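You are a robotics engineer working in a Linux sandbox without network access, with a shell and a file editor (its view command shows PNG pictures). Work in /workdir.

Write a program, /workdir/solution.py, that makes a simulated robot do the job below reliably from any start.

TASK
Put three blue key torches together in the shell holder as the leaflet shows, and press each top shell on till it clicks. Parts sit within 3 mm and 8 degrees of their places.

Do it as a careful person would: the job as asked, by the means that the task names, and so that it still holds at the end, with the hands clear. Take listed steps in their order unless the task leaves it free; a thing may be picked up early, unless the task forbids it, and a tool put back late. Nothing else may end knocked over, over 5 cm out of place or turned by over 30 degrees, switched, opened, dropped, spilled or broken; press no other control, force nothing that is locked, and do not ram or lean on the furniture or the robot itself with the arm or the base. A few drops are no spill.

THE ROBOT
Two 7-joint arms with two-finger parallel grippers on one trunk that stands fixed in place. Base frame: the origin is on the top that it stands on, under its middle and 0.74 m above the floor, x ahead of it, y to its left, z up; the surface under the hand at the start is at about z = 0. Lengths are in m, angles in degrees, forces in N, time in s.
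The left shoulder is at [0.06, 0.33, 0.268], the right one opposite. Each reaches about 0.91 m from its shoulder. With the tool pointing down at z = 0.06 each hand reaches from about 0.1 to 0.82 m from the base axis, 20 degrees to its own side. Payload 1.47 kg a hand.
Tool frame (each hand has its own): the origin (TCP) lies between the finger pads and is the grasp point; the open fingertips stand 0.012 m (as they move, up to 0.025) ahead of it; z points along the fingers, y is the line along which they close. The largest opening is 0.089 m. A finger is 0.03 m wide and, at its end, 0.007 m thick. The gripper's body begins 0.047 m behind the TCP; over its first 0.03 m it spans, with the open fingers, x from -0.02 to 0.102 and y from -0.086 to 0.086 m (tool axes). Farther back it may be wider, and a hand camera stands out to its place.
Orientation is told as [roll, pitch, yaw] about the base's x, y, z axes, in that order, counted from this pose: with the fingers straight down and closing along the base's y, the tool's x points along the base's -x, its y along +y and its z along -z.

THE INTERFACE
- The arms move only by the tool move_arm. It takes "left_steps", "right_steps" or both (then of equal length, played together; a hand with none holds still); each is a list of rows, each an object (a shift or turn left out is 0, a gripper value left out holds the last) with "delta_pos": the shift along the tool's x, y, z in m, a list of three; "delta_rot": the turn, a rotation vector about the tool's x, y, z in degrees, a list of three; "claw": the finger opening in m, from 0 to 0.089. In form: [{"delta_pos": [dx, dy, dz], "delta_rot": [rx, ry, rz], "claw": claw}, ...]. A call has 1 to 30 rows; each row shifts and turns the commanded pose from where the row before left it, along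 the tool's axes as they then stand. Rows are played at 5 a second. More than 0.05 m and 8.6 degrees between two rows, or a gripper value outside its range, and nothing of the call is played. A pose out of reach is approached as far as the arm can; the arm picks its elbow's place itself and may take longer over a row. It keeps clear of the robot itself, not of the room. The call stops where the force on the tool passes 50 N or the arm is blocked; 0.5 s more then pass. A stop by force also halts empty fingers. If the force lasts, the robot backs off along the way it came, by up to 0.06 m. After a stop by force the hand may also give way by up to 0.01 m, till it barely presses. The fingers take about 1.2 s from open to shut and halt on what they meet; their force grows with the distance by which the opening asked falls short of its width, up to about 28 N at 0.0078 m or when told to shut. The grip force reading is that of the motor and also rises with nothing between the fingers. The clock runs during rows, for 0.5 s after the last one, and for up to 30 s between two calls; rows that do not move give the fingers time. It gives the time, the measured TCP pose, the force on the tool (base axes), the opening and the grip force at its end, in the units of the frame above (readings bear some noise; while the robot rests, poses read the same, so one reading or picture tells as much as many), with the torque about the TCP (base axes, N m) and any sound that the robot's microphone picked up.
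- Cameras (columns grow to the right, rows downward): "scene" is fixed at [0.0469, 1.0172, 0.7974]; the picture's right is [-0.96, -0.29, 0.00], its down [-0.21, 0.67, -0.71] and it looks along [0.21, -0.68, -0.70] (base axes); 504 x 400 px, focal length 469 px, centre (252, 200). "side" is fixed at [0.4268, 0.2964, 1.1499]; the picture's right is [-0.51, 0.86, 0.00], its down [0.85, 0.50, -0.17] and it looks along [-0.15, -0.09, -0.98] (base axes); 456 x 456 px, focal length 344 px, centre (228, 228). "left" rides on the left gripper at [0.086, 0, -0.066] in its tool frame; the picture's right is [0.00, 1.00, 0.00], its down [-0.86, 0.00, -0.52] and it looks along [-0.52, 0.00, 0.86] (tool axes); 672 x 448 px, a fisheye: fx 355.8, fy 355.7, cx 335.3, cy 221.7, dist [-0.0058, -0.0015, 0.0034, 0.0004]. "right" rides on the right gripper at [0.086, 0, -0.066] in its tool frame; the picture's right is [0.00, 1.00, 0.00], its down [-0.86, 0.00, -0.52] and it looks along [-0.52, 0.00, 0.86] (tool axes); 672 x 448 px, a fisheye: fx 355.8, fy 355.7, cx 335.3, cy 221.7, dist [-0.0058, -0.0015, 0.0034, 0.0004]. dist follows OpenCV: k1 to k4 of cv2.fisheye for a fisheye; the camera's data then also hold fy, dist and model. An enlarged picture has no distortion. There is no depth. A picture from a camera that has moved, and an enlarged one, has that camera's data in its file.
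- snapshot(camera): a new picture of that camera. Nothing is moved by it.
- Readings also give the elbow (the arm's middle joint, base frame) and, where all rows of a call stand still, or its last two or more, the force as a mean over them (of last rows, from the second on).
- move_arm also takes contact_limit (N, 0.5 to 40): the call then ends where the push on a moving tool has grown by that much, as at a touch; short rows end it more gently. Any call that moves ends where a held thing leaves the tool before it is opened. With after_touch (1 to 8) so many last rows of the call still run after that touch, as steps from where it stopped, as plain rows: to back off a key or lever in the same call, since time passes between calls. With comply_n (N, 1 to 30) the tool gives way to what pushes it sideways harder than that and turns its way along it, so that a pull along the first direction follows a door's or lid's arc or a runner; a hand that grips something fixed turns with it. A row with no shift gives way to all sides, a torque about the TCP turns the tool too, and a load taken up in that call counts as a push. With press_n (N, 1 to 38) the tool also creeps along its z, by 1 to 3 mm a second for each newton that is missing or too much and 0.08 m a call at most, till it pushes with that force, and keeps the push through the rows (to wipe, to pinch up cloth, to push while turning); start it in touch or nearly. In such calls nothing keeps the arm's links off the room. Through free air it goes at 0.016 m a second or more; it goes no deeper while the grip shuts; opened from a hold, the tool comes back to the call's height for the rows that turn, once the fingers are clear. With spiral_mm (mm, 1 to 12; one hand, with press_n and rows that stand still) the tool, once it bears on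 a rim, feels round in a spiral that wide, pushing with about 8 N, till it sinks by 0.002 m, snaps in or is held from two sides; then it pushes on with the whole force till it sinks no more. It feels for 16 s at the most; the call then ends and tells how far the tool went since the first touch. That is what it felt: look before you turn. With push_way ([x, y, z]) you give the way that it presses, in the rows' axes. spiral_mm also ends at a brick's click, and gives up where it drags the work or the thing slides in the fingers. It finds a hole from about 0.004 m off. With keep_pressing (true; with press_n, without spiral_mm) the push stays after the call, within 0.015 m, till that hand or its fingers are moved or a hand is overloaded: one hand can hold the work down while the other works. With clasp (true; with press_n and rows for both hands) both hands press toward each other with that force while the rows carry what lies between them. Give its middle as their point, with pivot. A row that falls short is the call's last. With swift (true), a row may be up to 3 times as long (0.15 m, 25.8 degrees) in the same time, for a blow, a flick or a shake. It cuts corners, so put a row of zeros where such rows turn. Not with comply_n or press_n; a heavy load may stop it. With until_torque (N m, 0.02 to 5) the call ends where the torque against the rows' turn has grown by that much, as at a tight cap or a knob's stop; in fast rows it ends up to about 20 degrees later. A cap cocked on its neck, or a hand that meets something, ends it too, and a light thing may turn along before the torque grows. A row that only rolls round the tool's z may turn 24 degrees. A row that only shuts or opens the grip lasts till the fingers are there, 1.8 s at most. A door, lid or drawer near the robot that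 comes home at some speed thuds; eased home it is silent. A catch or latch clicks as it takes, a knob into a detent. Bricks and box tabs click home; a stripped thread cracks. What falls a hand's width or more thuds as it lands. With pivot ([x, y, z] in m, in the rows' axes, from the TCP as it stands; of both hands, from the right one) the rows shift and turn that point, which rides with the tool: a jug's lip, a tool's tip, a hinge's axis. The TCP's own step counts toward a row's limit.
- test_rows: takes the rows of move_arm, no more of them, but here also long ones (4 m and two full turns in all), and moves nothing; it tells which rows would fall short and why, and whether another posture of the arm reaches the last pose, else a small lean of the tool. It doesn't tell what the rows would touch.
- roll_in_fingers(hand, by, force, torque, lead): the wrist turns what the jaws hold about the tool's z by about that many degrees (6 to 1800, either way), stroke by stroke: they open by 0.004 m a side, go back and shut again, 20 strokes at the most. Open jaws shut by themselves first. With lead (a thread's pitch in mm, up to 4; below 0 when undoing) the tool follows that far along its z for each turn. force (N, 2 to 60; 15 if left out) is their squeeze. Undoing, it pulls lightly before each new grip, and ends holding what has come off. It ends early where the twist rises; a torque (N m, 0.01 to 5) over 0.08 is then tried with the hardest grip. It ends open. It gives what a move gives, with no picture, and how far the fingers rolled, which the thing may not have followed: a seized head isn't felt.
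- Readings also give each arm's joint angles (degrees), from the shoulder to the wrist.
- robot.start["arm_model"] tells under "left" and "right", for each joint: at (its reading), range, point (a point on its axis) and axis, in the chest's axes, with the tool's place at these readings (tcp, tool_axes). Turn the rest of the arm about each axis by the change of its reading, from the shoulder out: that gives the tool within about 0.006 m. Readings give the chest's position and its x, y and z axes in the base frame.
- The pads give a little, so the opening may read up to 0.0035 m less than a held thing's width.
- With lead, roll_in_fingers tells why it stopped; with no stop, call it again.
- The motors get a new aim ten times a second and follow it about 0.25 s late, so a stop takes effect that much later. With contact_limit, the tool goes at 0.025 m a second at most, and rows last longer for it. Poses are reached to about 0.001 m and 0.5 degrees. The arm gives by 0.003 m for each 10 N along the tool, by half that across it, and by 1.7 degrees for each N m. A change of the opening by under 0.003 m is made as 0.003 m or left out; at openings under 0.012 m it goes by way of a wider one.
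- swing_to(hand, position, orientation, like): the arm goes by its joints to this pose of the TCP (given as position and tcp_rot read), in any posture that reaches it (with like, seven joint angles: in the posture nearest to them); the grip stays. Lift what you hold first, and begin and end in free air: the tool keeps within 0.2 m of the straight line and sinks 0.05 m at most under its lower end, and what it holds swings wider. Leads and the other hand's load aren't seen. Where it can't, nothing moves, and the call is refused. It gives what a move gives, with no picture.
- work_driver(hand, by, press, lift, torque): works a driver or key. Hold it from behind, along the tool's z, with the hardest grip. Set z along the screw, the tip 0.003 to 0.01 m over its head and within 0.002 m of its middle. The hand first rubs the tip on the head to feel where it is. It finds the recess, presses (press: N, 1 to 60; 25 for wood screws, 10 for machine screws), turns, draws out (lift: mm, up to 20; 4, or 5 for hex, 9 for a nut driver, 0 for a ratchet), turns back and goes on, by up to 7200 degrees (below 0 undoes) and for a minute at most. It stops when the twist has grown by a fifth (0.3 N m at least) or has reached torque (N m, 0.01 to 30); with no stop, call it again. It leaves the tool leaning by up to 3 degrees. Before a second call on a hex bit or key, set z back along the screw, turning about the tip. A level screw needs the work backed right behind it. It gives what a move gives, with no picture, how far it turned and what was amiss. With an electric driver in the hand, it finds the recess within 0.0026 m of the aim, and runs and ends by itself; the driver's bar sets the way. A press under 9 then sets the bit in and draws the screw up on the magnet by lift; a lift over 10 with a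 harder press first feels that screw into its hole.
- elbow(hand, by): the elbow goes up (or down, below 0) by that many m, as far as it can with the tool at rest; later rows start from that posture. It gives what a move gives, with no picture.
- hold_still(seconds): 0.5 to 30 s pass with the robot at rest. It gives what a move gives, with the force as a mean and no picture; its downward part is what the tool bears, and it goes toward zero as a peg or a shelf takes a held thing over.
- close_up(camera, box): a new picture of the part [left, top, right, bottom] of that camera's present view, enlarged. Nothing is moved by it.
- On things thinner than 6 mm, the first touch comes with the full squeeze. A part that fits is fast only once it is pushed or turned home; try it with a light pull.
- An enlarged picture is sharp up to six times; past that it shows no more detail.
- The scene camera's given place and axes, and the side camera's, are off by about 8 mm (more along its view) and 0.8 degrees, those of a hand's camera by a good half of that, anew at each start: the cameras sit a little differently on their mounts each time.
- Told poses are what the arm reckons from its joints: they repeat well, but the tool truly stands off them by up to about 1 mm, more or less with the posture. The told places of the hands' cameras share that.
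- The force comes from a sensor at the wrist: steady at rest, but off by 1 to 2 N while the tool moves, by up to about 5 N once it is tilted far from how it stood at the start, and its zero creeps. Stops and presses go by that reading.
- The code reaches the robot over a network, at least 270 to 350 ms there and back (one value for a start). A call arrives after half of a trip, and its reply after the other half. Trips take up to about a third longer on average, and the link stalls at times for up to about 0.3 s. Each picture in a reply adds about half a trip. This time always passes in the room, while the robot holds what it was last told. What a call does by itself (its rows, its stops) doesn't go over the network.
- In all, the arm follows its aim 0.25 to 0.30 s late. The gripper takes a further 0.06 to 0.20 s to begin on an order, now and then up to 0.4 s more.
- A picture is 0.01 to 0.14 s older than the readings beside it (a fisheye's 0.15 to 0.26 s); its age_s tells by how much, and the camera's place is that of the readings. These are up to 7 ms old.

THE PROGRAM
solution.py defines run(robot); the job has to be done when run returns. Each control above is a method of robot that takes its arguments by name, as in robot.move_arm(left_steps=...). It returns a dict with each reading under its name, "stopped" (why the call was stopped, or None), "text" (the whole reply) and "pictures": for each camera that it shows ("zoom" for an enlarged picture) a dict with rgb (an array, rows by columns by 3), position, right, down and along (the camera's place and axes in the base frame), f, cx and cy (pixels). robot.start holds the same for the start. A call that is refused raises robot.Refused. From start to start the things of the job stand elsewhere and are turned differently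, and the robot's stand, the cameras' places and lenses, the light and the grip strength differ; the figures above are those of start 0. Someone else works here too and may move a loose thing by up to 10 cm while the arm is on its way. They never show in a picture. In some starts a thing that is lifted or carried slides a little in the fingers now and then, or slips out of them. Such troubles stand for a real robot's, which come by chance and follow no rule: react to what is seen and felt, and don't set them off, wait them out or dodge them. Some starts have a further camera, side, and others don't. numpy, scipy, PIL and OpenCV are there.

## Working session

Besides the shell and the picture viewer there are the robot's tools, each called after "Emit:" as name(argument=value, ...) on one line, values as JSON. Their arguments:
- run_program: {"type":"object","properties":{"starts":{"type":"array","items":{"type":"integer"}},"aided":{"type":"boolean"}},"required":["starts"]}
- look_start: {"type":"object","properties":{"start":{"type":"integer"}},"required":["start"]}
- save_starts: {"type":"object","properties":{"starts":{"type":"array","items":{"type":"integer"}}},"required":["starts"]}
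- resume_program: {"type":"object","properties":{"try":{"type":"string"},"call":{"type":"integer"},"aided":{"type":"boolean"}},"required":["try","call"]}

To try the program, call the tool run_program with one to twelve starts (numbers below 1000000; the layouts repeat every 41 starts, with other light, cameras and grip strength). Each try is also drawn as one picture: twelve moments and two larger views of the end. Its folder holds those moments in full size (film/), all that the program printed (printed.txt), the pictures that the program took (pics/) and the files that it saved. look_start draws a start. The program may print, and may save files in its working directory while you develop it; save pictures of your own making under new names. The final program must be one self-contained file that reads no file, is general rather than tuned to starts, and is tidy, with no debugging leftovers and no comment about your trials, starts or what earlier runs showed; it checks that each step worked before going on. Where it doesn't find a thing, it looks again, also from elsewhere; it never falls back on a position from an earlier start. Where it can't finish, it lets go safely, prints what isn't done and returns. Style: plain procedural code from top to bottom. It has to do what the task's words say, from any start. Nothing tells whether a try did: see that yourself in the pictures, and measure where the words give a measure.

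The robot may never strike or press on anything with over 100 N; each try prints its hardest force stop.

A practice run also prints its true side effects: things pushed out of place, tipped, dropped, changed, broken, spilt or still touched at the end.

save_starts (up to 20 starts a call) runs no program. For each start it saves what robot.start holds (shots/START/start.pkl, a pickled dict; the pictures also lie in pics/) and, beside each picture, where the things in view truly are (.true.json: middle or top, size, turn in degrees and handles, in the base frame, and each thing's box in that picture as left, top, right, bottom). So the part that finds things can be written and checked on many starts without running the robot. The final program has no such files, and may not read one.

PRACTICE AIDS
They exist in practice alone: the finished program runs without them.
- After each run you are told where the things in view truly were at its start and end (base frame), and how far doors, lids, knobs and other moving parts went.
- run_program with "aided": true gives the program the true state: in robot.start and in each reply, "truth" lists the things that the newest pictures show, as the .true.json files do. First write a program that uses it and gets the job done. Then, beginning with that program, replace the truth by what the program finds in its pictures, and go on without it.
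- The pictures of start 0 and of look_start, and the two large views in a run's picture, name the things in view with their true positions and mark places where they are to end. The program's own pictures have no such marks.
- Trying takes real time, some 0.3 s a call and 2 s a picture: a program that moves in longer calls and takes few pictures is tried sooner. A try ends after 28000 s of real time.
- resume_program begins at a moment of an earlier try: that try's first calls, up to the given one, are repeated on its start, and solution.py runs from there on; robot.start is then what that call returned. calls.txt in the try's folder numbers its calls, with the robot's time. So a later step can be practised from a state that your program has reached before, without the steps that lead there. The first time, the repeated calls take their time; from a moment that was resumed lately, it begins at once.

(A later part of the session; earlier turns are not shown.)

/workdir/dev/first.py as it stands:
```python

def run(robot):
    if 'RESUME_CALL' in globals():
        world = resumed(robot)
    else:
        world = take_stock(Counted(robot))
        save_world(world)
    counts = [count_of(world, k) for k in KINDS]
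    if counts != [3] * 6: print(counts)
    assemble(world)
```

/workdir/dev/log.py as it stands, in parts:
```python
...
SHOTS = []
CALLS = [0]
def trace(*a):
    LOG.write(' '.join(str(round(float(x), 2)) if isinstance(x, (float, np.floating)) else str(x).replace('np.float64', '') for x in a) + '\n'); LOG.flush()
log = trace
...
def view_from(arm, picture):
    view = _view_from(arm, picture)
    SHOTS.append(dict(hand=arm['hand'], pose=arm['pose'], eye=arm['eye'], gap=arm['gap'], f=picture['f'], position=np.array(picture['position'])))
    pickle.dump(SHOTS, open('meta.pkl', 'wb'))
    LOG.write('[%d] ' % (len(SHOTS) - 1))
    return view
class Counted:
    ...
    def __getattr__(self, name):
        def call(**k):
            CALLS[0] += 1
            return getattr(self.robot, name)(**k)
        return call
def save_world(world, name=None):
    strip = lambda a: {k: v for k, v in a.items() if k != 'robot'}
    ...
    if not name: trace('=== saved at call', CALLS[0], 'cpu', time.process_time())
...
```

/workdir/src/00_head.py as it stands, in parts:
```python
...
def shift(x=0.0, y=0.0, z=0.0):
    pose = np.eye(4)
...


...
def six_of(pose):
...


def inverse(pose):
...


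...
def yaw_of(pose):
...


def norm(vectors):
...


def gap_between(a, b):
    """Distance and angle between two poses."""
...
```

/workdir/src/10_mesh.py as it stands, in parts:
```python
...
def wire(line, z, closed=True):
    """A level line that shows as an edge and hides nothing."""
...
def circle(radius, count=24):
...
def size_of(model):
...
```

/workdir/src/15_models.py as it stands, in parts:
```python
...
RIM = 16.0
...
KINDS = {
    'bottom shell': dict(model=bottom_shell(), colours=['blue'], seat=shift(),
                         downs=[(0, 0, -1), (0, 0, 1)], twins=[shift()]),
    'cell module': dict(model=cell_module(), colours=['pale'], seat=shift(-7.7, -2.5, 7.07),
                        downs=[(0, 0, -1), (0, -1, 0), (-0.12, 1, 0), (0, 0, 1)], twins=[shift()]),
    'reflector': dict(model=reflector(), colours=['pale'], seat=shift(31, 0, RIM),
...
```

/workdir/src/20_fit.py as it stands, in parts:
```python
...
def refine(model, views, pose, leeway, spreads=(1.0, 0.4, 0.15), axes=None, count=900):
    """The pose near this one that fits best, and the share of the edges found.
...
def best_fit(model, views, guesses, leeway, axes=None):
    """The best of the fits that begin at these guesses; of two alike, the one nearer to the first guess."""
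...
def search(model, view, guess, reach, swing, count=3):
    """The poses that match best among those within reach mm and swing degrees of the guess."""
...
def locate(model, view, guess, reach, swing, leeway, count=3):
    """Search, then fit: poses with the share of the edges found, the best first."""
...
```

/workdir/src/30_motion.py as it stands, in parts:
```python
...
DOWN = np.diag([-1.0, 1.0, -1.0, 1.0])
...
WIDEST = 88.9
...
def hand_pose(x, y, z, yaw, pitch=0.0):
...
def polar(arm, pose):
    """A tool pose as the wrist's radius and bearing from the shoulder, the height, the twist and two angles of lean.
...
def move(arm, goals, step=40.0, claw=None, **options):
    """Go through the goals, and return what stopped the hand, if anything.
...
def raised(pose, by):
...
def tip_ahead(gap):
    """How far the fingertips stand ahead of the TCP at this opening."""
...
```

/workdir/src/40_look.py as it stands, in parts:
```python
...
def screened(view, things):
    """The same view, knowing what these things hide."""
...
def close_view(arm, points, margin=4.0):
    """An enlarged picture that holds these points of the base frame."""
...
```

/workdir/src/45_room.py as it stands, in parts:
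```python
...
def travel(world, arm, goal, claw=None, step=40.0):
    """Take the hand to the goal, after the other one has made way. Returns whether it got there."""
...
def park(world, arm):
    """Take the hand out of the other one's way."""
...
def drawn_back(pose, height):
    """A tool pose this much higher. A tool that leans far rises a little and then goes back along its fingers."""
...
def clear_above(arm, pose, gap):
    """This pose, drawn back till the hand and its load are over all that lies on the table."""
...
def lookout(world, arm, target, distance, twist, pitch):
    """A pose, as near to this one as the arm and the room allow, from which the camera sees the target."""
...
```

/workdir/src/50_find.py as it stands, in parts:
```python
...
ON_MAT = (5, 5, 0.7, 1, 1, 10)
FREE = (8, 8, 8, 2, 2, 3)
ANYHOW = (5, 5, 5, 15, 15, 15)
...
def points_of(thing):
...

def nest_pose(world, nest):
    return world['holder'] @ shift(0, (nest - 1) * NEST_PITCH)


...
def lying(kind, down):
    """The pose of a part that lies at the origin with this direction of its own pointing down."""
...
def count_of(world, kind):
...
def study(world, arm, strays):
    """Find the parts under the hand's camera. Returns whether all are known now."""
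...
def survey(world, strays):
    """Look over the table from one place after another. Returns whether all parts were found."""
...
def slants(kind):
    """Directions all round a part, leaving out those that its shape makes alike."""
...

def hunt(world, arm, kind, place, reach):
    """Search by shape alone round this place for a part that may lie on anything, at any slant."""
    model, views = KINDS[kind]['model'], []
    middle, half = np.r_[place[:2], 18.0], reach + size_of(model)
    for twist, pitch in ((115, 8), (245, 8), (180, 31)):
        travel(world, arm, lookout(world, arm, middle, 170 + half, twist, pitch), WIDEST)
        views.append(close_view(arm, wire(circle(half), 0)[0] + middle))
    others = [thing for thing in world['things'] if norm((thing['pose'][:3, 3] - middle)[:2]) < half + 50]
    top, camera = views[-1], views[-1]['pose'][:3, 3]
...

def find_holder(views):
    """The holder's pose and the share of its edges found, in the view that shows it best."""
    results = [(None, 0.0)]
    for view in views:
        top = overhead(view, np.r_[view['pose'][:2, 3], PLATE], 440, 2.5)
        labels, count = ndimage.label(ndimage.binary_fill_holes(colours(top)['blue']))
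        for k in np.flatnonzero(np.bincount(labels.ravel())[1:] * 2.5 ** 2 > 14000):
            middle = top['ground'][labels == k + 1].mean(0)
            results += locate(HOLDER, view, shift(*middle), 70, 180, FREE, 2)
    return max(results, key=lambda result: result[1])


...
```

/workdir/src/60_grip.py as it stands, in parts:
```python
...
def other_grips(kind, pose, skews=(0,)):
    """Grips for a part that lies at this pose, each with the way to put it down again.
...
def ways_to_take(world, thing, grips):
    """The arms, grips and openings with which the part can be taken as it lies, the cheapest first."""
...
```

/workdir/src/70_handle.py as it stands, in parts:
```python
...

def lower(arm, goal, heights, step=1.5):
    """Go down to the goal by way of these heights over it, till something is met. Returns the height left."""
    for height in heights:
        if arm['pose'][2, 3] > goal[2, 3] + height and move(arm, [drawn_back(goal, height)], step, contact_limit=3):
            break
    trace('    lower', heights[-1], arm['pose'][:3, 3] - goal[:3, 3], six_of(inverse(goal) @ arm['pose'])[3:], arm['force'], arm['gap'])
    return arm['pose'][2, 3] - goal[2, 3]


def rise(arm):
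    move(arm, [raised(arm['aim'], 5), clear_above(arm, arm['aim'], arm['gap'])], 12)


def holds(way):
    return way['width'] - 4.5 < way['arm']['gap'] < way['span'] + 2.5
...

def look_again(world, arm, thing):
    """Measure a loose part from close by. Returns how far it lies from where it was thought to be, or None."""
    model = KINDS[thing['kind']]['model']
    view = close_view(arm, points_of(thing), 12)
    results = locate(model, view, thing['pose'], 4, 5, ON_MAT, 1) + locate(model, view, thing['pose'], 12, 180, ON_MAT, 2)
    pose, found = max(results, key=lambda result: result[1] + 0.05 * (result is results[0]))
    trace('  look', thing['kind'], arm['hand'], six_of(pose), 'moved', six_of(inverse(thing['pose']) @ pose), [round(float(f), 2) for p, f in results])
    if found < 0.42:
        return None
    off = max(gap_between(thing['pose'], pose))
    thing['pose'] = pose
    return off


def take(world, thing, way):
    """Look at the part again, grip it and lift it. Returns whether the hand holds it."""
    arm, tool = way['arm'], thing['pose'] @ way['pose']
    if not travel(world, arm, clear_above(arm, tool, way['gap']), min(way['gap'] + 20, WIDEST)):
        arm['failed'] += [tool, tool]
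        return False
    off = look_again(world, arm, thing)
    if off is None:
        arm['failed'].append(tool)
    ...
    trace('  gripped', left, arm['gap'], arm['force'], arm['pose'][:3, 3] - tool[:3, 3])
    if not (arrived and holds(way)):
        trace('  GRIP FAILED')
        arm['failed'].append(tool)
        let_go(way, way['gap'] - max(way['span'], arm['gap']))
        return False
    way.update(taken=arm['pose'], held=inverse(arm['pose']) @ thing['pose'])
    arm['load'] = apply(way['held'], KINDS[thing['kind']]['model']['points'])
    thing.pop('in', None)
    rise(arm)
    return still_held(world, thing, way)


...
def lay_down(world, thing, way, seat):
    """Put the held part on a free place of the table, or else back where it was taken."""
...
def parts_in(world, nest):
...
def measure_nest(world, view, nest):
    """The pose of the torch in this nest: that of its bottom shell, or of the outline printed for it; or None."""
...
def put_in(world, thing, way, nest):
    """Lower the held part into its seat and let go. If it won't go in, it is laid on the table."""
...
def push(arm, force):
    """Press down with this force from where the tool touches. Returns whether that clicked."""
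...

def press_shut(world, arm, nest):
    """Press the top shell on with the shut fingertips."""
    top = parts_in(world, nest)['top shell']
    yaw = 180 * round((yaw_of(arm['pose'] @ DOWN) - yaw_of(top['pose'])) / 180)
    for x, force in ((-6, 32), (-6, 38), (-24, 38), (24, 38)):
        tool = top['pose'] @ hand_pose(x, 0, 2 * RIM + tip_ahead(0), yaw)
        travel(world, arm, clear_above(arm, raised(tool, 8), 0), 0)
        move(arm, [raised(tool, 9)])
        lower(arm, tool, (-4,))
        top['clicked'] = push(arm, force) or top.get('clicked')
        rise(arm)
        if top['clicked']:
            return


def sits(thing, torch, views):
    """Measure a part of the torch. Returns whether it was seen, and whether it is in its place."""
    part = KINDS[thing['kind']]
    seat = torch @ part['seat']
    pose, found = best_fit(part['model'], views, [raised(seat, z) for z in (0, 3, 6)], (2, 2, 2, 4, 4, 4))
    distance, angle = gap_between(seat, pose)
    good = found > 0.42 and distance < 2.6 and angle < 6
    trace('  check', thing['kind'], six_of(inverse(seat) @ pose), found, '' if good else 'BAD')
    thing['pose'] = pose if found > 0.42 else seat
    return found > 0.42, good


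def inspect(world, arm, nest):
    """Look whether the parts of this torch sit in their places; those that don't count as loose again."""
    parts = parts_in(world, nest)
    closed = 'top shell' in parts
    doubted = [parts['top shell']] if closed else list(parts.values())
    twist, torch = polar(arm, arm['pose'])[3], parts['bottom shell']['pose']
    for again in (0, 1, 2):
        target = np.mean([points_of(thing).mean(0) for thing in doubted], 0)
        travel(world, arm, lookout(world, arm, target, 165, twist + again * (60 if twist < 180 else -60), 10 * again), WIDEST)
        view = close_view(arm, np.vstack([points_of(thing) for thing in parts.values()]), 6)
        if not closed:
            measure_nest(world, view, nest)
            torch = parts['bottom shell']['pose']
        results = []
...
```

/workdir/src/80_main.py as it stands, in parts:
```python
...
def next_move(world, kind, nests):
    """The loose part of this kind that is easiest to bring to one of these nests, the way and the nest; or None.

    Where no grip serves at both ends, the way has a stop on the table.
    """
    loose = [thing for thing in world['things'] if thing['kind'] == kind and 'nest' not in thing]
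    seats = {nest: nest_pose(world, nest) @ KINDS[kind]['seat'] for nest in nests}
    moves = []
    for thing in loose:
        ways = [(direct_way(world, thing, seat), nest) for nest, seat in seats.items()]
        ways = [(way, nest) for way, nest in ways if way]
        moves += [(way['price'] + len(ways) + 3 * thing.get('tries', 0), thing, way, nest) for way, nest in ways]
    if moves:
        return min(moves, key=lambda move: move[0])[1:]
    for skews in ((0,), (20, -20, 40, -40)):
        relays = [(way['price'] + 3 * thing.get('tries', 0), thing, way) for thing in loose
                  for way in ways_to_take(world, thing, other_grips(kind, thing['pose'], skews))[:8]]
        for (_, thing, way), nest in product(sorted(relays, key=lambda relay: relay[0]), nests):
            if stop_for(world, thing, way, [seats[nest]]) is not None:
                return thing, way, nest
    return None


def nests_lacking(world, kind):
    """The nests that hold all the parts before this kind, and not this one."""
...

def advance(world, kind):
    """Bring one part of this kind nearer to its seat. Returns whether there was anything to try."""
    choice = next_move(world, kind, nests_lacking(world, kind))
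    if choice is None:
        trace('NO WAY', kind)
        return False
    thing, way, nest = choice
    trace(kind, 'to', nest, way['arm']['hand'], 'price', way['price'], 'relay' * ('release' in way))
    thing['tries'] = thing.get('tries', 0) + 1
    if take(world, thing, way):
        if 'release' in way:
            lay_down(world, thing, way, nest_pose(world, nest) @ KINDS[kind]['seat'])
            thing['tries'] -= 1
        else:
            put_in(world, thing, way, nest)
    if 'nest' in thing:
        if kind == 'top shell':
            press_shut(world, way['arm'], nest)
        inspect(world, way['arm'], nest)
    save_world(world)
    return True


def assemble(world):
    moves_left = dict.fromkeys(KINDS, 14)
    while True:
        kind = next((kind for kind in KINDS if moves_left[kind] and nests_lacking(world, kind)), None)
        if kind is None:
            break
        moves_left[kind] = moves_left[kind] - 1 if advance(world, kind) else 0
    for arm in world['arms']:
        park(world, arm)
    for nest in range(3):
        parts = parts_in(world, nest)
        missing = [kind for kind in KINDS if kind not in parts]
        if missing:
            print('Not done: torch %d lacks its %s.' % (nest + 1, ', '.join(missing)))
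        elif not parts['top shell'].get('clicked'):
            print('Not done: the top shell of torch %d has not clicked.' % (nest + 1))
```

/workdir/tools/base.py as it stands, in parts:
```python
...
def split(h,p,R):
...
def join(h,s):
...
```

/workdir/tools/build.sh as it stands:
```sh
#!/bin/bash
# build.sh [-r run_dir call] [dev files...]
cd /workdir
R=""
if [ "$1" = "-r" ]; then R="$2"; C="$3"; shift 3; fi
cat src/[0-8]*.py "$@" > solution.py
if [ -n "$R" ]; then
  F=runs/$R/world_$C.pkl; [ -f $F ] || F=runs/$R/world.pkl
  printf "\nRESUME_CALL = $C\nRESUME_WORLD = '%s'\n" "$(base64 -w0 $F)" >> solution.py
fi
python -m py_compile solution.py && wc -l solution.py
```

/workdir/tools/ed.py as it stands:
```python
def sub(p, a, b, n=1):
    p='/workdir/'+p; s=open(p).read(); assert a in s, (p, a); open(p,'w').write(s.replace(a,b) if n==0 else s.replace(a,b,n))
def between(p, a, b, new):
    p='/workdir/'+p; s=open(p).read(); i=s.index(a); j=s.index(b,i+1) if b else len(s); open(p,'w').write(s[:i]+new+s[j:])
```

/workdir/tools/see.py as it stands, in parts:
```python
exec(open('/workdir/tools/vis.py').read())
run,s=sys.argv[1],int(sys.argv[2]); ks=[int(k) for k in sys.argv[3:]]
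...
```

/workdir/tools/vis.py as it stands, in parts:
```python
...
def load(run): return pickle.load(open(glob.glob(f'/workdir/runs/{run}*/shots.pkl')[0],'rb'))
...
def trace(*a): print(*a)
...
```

View /workdir/v/m.png

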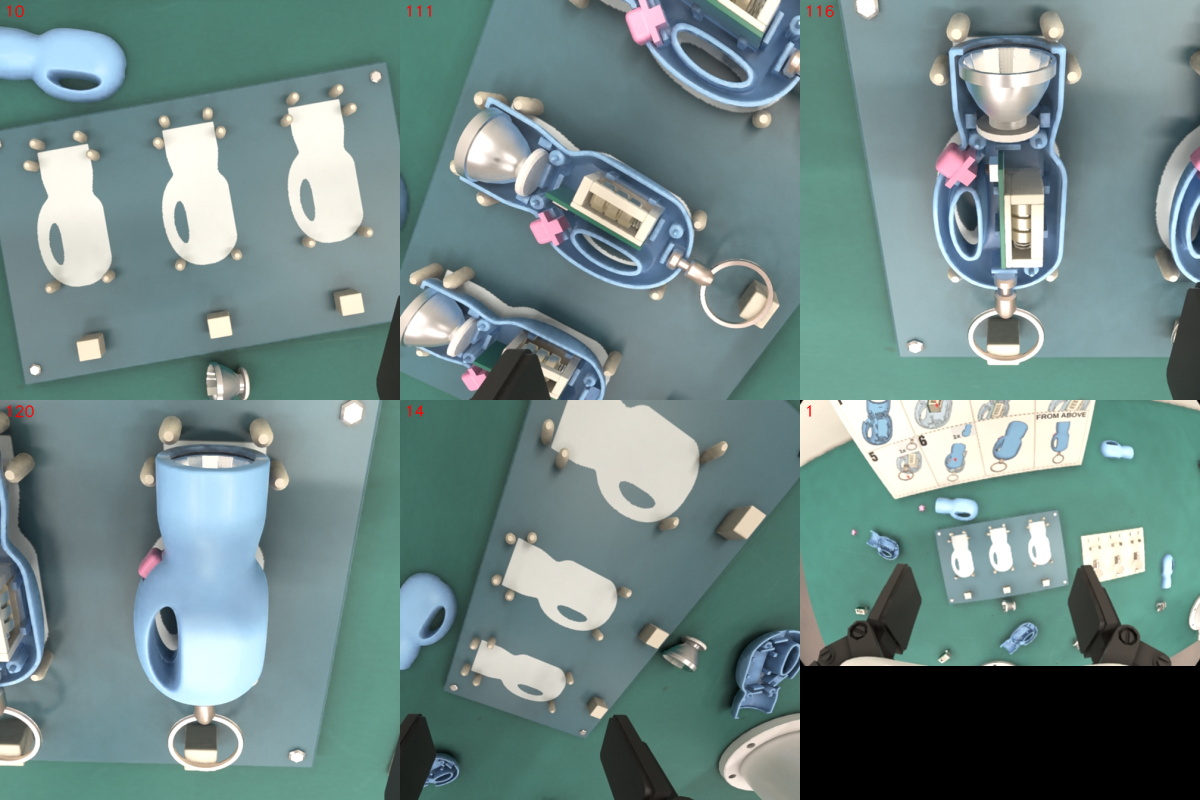

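```bash
cd /workdir; cp -r src src_bak_2015; cat > /tmp/e.py <<'EOF'
exec(open('/workdir/tools/ed.py').read())
between('src/70_handle.py','def lower(','def rise(','''def lower(arm, goal, heights, step=1.5):
    """Go down to the goal by way of these heights over it, till something is met. Returns the height left.

    The force reading wavers as the tool moves, so a touch where none is due counts only the second time.
    """
    for height in heights:
        if all(arm['pose'][2, 3] > goal[2, 3] + height and move(arm, [drawn_back(goal, height)], step, contact_limit=3)
               for _ in range(1 + (height >= 0))):
            break
    trace('    lower', heights[-1], arm['pose'][:3, 3] - goal[:3, 3], six_of(inverse(goal) @ arm['pose'])[3:], arm['force'], arm['gap'])
    return arm['pose'][2, 3] - goal[2, 3]


''')
between('src/70_handle.py','def look_again(','def take(','''def look_again(world, arm, thing):
    """Measure a loose part from close by. Returns how far it lies from where it was thought to be, or None."""
    model, leeway = KINDS[thing['kind']]['model'], PERCHED if thing.get('perched') else ON_MAT
    view = close_view(arm, points_of(thing), 12)
    results = [refine(model, [screened(view, neighbours(world, thing))], pose, leeway, (0.4, 0.2))
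               for reach, swing, count in ((4, 5, 1), (12, 180, 2))
               for pose, _ in locate(model, view, thing['pose'], reach, swing, leeway, count)]
    pose, found = max(results, key=lambda result: result[1] + 0.05 * (result is results[0]))
    trace('  look', thing['kind'], arm['hand'], six_of(pose), 'moved', six_of(inverse(thing['pose']) @ pose), [round(float(f), 2) for p, f in results])
    if found < 0.42:
        return None
    off = max(gap_between(thing['pose'], pose))
    thing['pose'] = pose
    return off


''')
sub('src/70_handle.py',"    thing.pop('in', None)\n","    thing['perched'] = False\n")
between('src/70_handle.py','def press_shut(',None,'''def press_shut(world, arm, nest):
    """Press the top shell on with the shut fingertips. One that won't click is taken off again."""
    top = parts_in(world, nest)['top shell']
    yaw = 180 * round((yaw_of(arm['pose'] @ DOWN) - yaw_of(top['pose'])) / 180)
    for x, force in ((-6, 32), (-6, 38), (-24, 38), (24, 38)):
        tool = top['pose'] @ hand_pose(x, 0, 2 * RIM + tip_ahead(0), yaw)
        travel(world, arm, clear_above(arm, raised(tool, 8), 0), 0)
        move(arm, [raised(tool, 9)])
        lower(arm, tool, (-4,))
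        top['clicked'] = push(arm, force) or top.get('clicked')
        rise(arm)
        if top['clicked']:
            return
    trace('  NO CLICK')
    seat = top['pose']
    top.update(pose=raised(seat, 3), perched=True)
    del top['nest']
    for way in ways_to_take(world, top, other_grips('top shell', top['pose']))[:1]:
        if take(world, top, way):
            lay_down(world, top, way, seat)


def sits(world, thing, view):
    """Measure a part of a torch, and return whether it is in its place."""
    part, alone = KINDS[thing['kind']], thing['kind'] == 'bottom shell'
    torch = nest_pose(world, thing['nest']) if alone else parts_in(world, thing['nest'])['bottom shell']['pose']
    seat = torch @ part['seat']
    guesses = [thing['pose']] + [raised(seat, z) for z in (3, 6)]
    pose, found = best_fit(part['model'], [screened(view, neighbours(world, thing))], guesses, (2, 2, 2, 4, 4, 4))
    distance, angle = gap_between(seat, pose)
    good = found > 0.42 and (distance < 6 and angle < 3 if alone else distance < 2.6 and angle < 6)
    trace('  check', thing['kind'], six_of(inverse(seat) @ pose), found, '' if good else 'BAD')
    if found > 0.42:
        thing['pose'] = pose
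    return good


def inspect(world, arm, nest):
    """Return whether the parts of this open torch sit in their places; those that don't count as loose again."""
    parts = parts_in(world, nest)
    doubted = [thing for thing in parts.values() if thing['kind'] != 'bottom shell' or len(parts) == 1]
    twist = polar(arm, arm['pose'])[3]
    for again in (0, 1, 2):
        target = np.mean([points_of(thing).mean(0) for thing in doubted], 0)
        travel(world, arm, lookout(world, arm, target, 165, twist + again * (60 if twist < 180 else -60), 10 * again), WIDEST)
        view = close_view(arm, np.vstack([points_of(thing) for thing in parts.values()]), 6)
        measure_nest(world, view, nest)
        doubted = [thing for thing in doubted
                   if not sits(world, thing, close_view(arm, points_of(thing), 10) if again else view)]
        if not doubted:
            return True
    for thing in doubted:
        trace('  MISPLACED', thing['kind'])
        thing['perched'] = True
        del thing['nest']
    return False
''')
sub('src/50_find.py',"FREE = (8","PERCHED = (5, 5, 2, 5, 5, 10)\nFREE = (8")
sub('src/50_find.py',"def nest_pose(",'''def neighbours(world, thing):
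    return [other for other in world['things'] if other is not thing and norm((other['pose'] - thing['pose'])[:3, 3]) < 70]


def nest_pose(''')
between('src/50_find.py','def hunt(','def find_holder(','''def hunt(world, arm, kind, place, reach, twist):
    """Search by shape alone round this place for a part that may lie on anything, at any slant."""
    model = KINDS[kind]['model']
    middle, half = np.r_[place[:2], 18.0], reach + size_of(model)
    travel(world, arm, lookout(world, arm, middle, 150 + half, twist, 31), WIDEST)
    view = close_view(arm, wire(circle(half), 0)[0] + middle)
    save_hunt(world, kind, middle, reach)
    return hunt_in(world, view, kind, middle, reach)


def hunt_in(world, view, kind, middle, reach):
    model = KINDS[kind]['model']
    for downs in (KINDS[kind]['downs'], slants(kind)):
        rough = []
        for down, height in product(downs, (4, 20)):
            guess = shift(*middle[:2], height) @ lying(kind, down)
            rough += [refine(model, [view], pose, ANYHOW, (2, 1, 0.5, 0.3), None, 250)
                      for pose in search(model, view, guess, reach, 180, 5)]
        fits = []
        for pose, _ in sorted(rough, key=lambda result: -result[1]):
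            thing = dict(kind=kind, pose=pose, perched=True)
            if len(fits) < 6 and not any(other['kind'] == kind and norm((other['pose'] - pose)[:2, 3]) < 6
                                         for other in neighbours(world, thing)):
                thing['pose'], found = refine(model, [view], pose, ANYHOW)
                fits.append((found, thing))
        found, thing = max(fits, key=lambda result: result[0], default=(0, None))
        trace('hunt', kind, middle, [round(f, 2) for f, _ in fits], thing is not None and six_of(thing['pose']))
        if found > 0.55:
            world['things'].append(thing)
            return True
    return False


def search_all(world, kind):
    """Look for a missing part all over the table, the holder and the tray."""
    known = count_of(world, kind)
    survey(world, True)
    centres = [nest_pose(world, nest) @ shift(-18) for nest in range(3)] + [tray @ shift(23) for tray in world['trays']]
    for twist, centre in product((180, 100), centres):
        if count_of(world, kind) == known:
            hunt(world, world['arms'][0], kind, centre[:3, 3], 75, twist)


def find_again(world, arm, thing):
    """A part isn't where it should be: look round that place from several sides."""
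    world['things'] = [other for other in world['things'] if other is not thing]
    kind, place = thing['kind'], thing['pose'][:3, 3] * [1, 1, 0]
    known = count_of(world, kind)
    for twist in (180, 90, 270):
        travel(world, arm, lookout(world, arm, place, 280, twist, 31), WIDEST)
        study(world, arm, True)
        if count_of(world, kind) > known or hunt(world, arm, kind, place, 55, twist):
            return


''')
between('src/80_main.py','def advance(',None,'''def advance(world, kind):
    """Bring one part of this kind nearer to its seat. Returns whether there was anything to try."""
    if count_of(world, kind) < 3:
        search_all(world, kind)
    choice = next_move(world, kind, nests_lacking(world, kind))
    if choice is None:
        trace('NO WAY', kind)
        return False
    thing, way, nest = choice
    trace(kind, 'to', nest, way['arm']['hand'], 'price', way['price'], 'relay' * ('release' in way))
    if kind == 'top shell' and 'release' not in way and not inspect(world, way['arm'], nest):
        return True
    thing['tries'] = thing.get('tries', 0) + 1
    if take(world, thing, way):
        if 'release' in way:
            lay_down(world, thing, way, nest_pose(world, nest) @ KINDS[kind]['seat'])
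            thing['tries'] -= 1
        else:
            put_in(world, thing, way, nest)
    if 'nest' in thing and kind == 'top shell':
        press_shut(world, way['arm'], nest)
    elif 'nest' in thing:
        inspect(world, way['arm'], nest)
    save_world(world)
    return True


def forget(world, kind):
    """Forget the loose parts of this kind and the grips that failed, so that they are seen and tried afresh."""
    world['things'] = [thing for thing in world['things'] if thing['kind'] != kind or 'nest' in thing]
    for arm in world['arms']:
        arm['failed'] = []


def assemble(world):
    """Put in the parts, kind after kind, going back to any that has left its seat."""
    moves_left = dict.fromkeys(KINDS, 24)
    while True:
        kind = next((kind for kind in KINDS if moves_left[kind] > 0 and nests_lacking(world, kind)), None)
        if kind is None:
            return
        moves_left[kind] -= 1
        if not advance(world, kind):
            moves_left[kind] -= 8
            forget(world, kind)


def finish(world):
    """Take the hands clear, and tell what isn't done."""
    for arm in world['arms']:
        park(world, arm)
    for nest in range(3):
        lacking = [kind for kind in KINDS if kind not in parts_in(world, nest)]
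        if lacking:
            print('Not done: torch %d lacks its %s.' % (nest + 1, ', '.join(lacking)))
''')
sub('src/80_main.py',"""    seats = {nest""","""    loose = [thing for thing in loose if thing.get('perched') and thing.get('tries', 0) < 3] or loose
    seats = {nest""")
sub('dev/first.py',"    assemble(world)\n","    assemble(world)\n    finish(world)\n")
sub('dev/log.py',"            return getattr(self.robot, name)(**k)","            reply = getattr(self.robot, name)(**k)\n            if isinstance(reply, dict) and reply.get('truth'): TRUTH[0] = reply['truth']\n            return reply")
sub('dev/log.py',"CALLS = [0]\n","CALLS = [0]\nTRUTH = [None]\n")
sub('dev/log.py',"position=np.array(picture['position'])))","position=np.array(picture['position']), truth=TRUTH[0]))")
open('/workdir/dev/log.py','a').write('''
def save_hunt(world, kind, middle, reach):
    save_world(dict(world, hunt=(kind, middle, reach)), 'hunt_%d.pkl' % (len(SHOTS) - 1))
''')
open('/workdir/tools/vis.py','a').write("def save_hunt(*a): pass\n")
EOF
python /tmp/e.py
cat > dev/drop.py <<'EOF'

DROP_RATE = 0.4
RNG = np.random.default_rng(int(time.time() * 1000) % 100000)
_play = play
def play(arm, rows, **options):
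    if len(arm['load']) and len(rows) >= 5 and not options and arm['pose'][2, 3] > 45 and all('claw' not in r for r in rows) \
            and norm(np.sum([r['delta_pos'][:2] for r in rows], 0)) > 0.06 and RNG.random() < DROP_RATE:
        k = int(RNG.integers(max(len(rows) // 3 - 3, 0), len(rows) - 1))
        gap = arm['gap']
        rows = [dict(r) for r in rows[:k + 4]]
        rows[k]['claw'] = (gap + 14) / 1000
        _play(arm, rows)
        _play(arm, [{'claw': max(gap - 8, 0) / 1000}, {}])
        arm['aim'] = arm['pose']
        trace('  FORCED DROP', arm['pose'][:3, 3])
        return 'dropped'
    return _play(arm, rows, **options)
_find_again = find_again
def find_again(world, arm, thing):
    _find_again(world, arm, thing)
    trace('  TRUE', [(np.round(np.array(t.get('centre', t.get('middle', [0]))) * 1000).tolist(), t.get('turn')) for t in TRUTH[0] or [] if thing['kind'].split()[0] in t['name']])
EOF
python - <<'EOF'
import json,glob
j=json.load(open(glob.glob('/workdir/shots/3/pics/*side*.true.json')[0] if glob.glob('/workdir/shots/3/pics/*side*.true.json') else glob.glob('/workdir/shots/*/pics/*.true.json')[0]))
l=j if isinstance(j,list) else j.get('things',j)
print(l[0]); print(sorted({t['name'] for t in l}))
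EOF
tools/build.sh dev/log.py dev/drop.py dev/first.py
```

```text
{'name': 'bottom shell', 'centre': [0.183, 0.261, 0.01], 'size': [0.088, 0.044, 0.019], 'yaw': 128.0, 'tilt': 0, 'foot_top_z': [0.0, 0.019], 'box': [169, 237, 201, 252]}
['bottom shell', 'cell module', 'lamp reflector', 'large button', 'swivel ring', 'top shell']
1803 solution.py
```

```bash
cd /workdir; sed -i "s/t.get('turn'))/t.get('yaw'), t.get('tilt'))/" dev/drop.py; tools/build.sh dev/log.py dev/drop.py dev/first.py
```

```text
1803 solution.py
```

Emit:
run_program(starts=[3,4,14,5], aided=true)

```text
start 3: the program ran to its end; ended at 1918 s after 863 calls; force stops 0; side effects: none; picture: runs/032_start3/film.png
truly, at the start (base frame, m): bottom shell middle [0.183, 0.261, 0.01], turned 128.0 degrees; cell module middle [0.156, 0.442, 0.009], turned -55.0 degrees; lamp reflector middle [0.265, 0.273, 0.012], turned 79.0 degrees; large button middle [0.499, 0.422, 0.004], turned -62.0 degrees; swivel ring middle [0.304, 0.072, 0.013], turned -3.0 degrees; bottom shell middle [0.083, 0.513, 0.01], turned -93.0 degrees; cell module middle [0.285, 0.639, 0.009], turned -95.0 degrees; lamp reflector middle [0.132, 0.129, 0.012], turned -134.0 degrees; large button middle [0.479, 0.618, 0.004], turned -82.0 degrees; swivel ring middle [0.301, 0.016, 0.013], turned -3.0 degrees; bottom shell middle [0.433, 0.53, 0.01], turned 57.0 degrees; cell module middle [0.251, 0.544, 0.009], turned -15.0 degrees; lamp reflector middle [0.158, -0.121, 0.012], turned 87.0 degrees; large button middle [0.294, 0.568, 0.004], turned 95.0 degrees; swivel ring middle [0.299, -0.04, 0.013], turned -3.0 degrees; top shell middle [0.483, 0.346, 0.008], turned 73.0 degrees
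truly, at the end (base frame, m): bottom shell middle [0.384, 0.353, 0.018], turned 0.0 degrees; cell module middle [0.308, 0.425, 0.007], turned 1.0 degrees; lamp reflector middle [0.488, 0.082, 0.011], turned 18.0 degrees; large button middle [0.499, 0.422, 0.004], turned -62.0 degrees; swivel ring middle [0.304, 0.072, 0.013], turned -3.0 degrees; bottom shell middle [0.385, 0.274, 0.018], turned -2.0 degrees; cell module middle [0.375, 0.188, 0.024], turned -1.0 degrees; lamp reflector middle [0.132, 0.129, 0.012], turned -134.0 degrees; large button middle [0.479, 0.618, 0.004], turned -82.0 degrees; swivel ring middle [0.301, 0.016, 0.013], turned -3.0 degrees; bottom shell middle [0.383, 0.194, 0.018], turned 0.0 degrees; cell module middle [0.391, 0.46, 0.007], turned 7.0 degrees; lamp reflector middle [0.414, 0.191, 0.024], turned 0.0 degrees; large button middle [0.391, 0.206, 0.024], turned -40.0 degrees; swivel ring middle [0.322, 0.191, 0.024], turned 2.0 degrees; top shell middle [0.483, 0.346, 0.008], turned 73.0 degrees
Not done: torch 2 lacks its cell module, reflector, button, swivel ring, top shell.
Not done: torch 3 lacks its cell module, reflector, button, swivel ring, top shell.

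start 4: the program ran to its end; ended at 1610 s after 680 calls; force stops 0; side effects: none; picture: runs/032_start4/film.png
truly, at the start (base frame, m): bottom shell middle [0.427, 0.195, 0.01], turned 102.0 degrees; cell module middle [0.273, 0.562, 0.009], turned 128.0 degrees; lamp reflector middle [0.202, 0.225, 0.011], turned 165.0 degrees; large button middle [0.196, 0.277, 0.004], turned 32.0 degrees; swivel ring middle [0.113, -0.07, 0.013], turned -2.0 degrees; bottom shell middle [0.335, 0.408, 0.01], turned 23.0 degrees; cell module middle [0.051, 0.438, 0.009], turned 116.0 degrees; lamp reflector middle [0.275, -0.087, 0.012], turned -145.0 degrees; large button middle [0.175, 0.322, 0.004], turned -17.0 degrees; swivel ring middle [0.111, -0.126, 0.013], turned -2.0 degrees; bottom shell middle [0.402, 0.599, 0.01], turned 46.0 degrees; cell module middle [0.193, 0.507, 0.009], turned 41.0 degrees; lamp reflector middle [0.086, 0.061, 0.012], turned -9.0 degrees; large button middle [0.357, 0.334, 0.004], turned 19.0 degrees; swivel ring middle [0.109, -0.182, 0.013], turned -2.0 degrees; top shell middle [0.434, 0.019, 0.008], turned -93.0 degrees
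truly, at the end (base frame, m): bottom shell middle [0.335, 0.043, 0.018], turned 1.0 degrees; cell module middle [0.327, 0.037, 0.024], turned 1.0 degrees; lamp reflector middle [0.365, 0.04, 0.024], turned 0.0 degrees; large button middle [0.279, 0.121, 0.014], turned -19.0 degrees; swivel ring middle [0.113, -0.07, 0.013], turned -2.0 degrees; bottom shell middle [0.335, 0.203, 0.018], turned -1.0 degrees; cell module middle [0.327, 0.198, 0.024], turned -1.0 degrees; lamp reflector middle [0.366, 0.12, 0.024], turned -1.0 degrees; swivel ring middle [0.111, -0.126, 0.013], turned -2.0 degrees; bottom shell middle [0.335, 0.123, 0.018], turned 0.0 degrees; cell module middle [0.328, 0.117, 0.024], turned 0.0 degrees; lamp reflector middle [0.365, 0.2, 0.024], turned -1.0 degrees; swivel ring middle [0.109, -0.182, 0.013], turned -2.0 degrees; top shell middle [0.434, 0.019, 0.008], turned -93.0 degrees; top shell middle [0.483, -0.163, 0.008], turned -81.0 degrees; top shell middle [0.369, -0.277, 0.008], turned -172.0 degrees
Not done: torch 1 lacks its button, swivel ring, top shell.
Not done: torch 2 lacks its button, swivel ring, top shell.
Not done: torch 3 lacks its button, swivel ring, top shell.

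start 14: the program ran to its end; ended at 8419 s after 1933 calls; force stops 0; side effects: none; picture: runs/032_start14/film.png
truly, at the start (base frame, m): bottom shell middle [0.157, 0.232, 0.01], turned 114.0 degrees; cell module middle [0.182, 0.06, 0.009], turned 114.0 degrees; lamp reflector middle [0.211, -0.085, 0.012], turned 77.0 degrees; large button middle [0.453, 0.411, 0.004], turned -168.0 degrees; swivel ring middle [0.263, -0.145, 0.013], turned 10.0 degrees; bottom shell middle [0.534, 0.382, 0.01], turned -65.0 degrees; cell module middle [0.36, 0.275, 0.009], turned 164.0 degrees; lamp reflector middle [0.484, 0.024, 0.012], turned -9.0 degrees; large button middle [0.221, 0.268, 0.004], turned -144.0 degrees; swivel ring middle [0.273, -0.2, 0.013], turned 10.0 degrees; bottom shell middle [0.355, 0.385, 0.01], turned 35.0 degrees; cell module middle [0.498, 0.137, 0.009], turned -105.0 degrees; lamp reflector middle [0.272, -0.077, 0.012], turned -5.0 degrees; large button middle [0.254, 0.159, 0.004], turned 174.0 degrees; swivel ring middle [0.282, -0.255, 0.013], turned 10.0 degrees; top shell middle [0.465, -0.114, 0.008], turned -145.0 degrees
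truly, at the end (base frame, m): bottom shell middle [0.433, 0.208, 0.018], turned -87.0 degrees; cell module middle [0.19, 0.029, 0.009], turned 48.0 degrees; lamp reflector middle [0.41, -0.095, 0.011], turned 66.0 degrees; swivel ring middle [0.263, -0.145, 0.013], turned 10.0 degrees; bottom shell middle [0.384, -0.007, 0.018], turned -1.0 degrees; cell module middle [0.375, -0.012, 0.024], turned 0.0 degrees; lamp reflector middle [0.414, -0.01, 0.024], turned 0.0 degrees; swivel ring middle [0.273, -0.2, 0.013], turned 10.0 degrees; bottom shell middle [0.385, 0.073, 0.018], turned 1.0 degrees; cell module middle [0.377, 0.067, 0.024], turned 0.0 degrees; lamp reflector middle [0.416, 0.07, 0.024], turned 1.0 degrees; large button middle [0.391, 0.006, 0.024], turned 141.0 degrees; swivel ring middle [0.323, -0.008, 0.024], turned 1.0 degrees; top shell middle [0.465, -0.114, 0.008], turned -145.0 degrees; top shell middle [0.384, -0.007, 0.032], turned -1.0 degrees; top shell middle [0.625, -0.171, 0.008], turned -3.0 degrees
Not done: torch 2 lacks its button, swivel ring, top shell.
Not done: torch 3 lacks its bottom shell, cell module, reflector, button, swivel ring, top shell.

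start 5: the program ran to its end; ended at 1320 s after 551 calls; force stops 0; side effects: none; picture: runs/032_start5/film.png
truly, at the start (base frame, m): bottom shell middle [0.129, 0.689, 0.01], turned 20.0 degrees; cell module middle [0.469, 0.36, 0.009], turned 71.0 degrees; lamp reflector middle [0.165, 0.393, 0.012], turned -180.0 degrees; large button middle [0.343, 0.602, 0.004], turned -125.0 degrees; swivel ring middle [0.286, 0.12, 0.013], turned 1.0 degrees; bottom shell middle [0.244, 0.589, 0.01], turned -110.0 degrees; cell module middle [0.288, 0.68, 0.009], turned -130.0 degrees; lamp reflector middle [0.302, -0.075, 0.011], turned 82.0 degrees; large button middle [0.227, 0.813, 0.004], turned 82.0 degrees; swivel ring middle [0.287, 0.064, 0.013], turned 1.0 degrees; bottom shell middle [0.594, 0.711, 0.01], turned -80.0 degrees; cell module middle [0.429, 0.618, 0.009], turned 105.0 degrees; lamp reflector middle [0.145, 0.036, 0.012], turned -9.0 degrees; large button middle [0.239, 0.502, 0.004], turned -72.0 degrees; swivel ring middle [0.289, 0.008, 0.013], turned 1.0 degrees; top shell middle [0.607, 0.086, 0.008], turned 88.0 degrees
truly, at the end (base frame, m): bottom shell middle [0.383, 0.294, 0.018], turned 0.0 degrees; cell module middle [0.277, 0.161, 0.011], turned 10.0 degrees; lamp reflector middle [0.165, 0.393, 0.012], turned -180.0 degrees; large button middle [0.343, 0.602, 0.004], turned -125.0 degrees; swivel ring middle [0.286, 0.12, 0.013], turned 1.0 degrees; bottom shell middle [0.384, 0.454, 0.018], turned 0.0 degrees; cell module middle [0.393, 0.401, 0.017], turned -16.0 degrees; lamp reflector middle [0.414, 0.291, 0.024], turned 0.0 degrees; large button middle [0.227, 0.813, 0.004], turned 82.0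 degrees; swivel ring middle [0.287, 0.064, 0.013], turned 1.0 degrees; bottom shell middle [0.385, 0.373, 0.018], turned 0.0 degrees; cell module middle [0.375, 0.288, 0.024], turned 0.0 degrees; lamp reflector middle [0.145, 0.036, 0.012], turned -9.0 degrees; large button middle [0.391, 0.307, 0.024], turned -39.0 degrees; swivel ring middle [0.323, 0.29, 0.024], turned 3.0 degrees; top shell middle [0.607, 0.086, 0.008], turned 88.0 degrees
Not done: torch 2 lacks its cell module, reflector, button, swivel ring, top shell.
Not done: torch 3 lacks its cell module, reflector, button, swivel ring, top shell.
```

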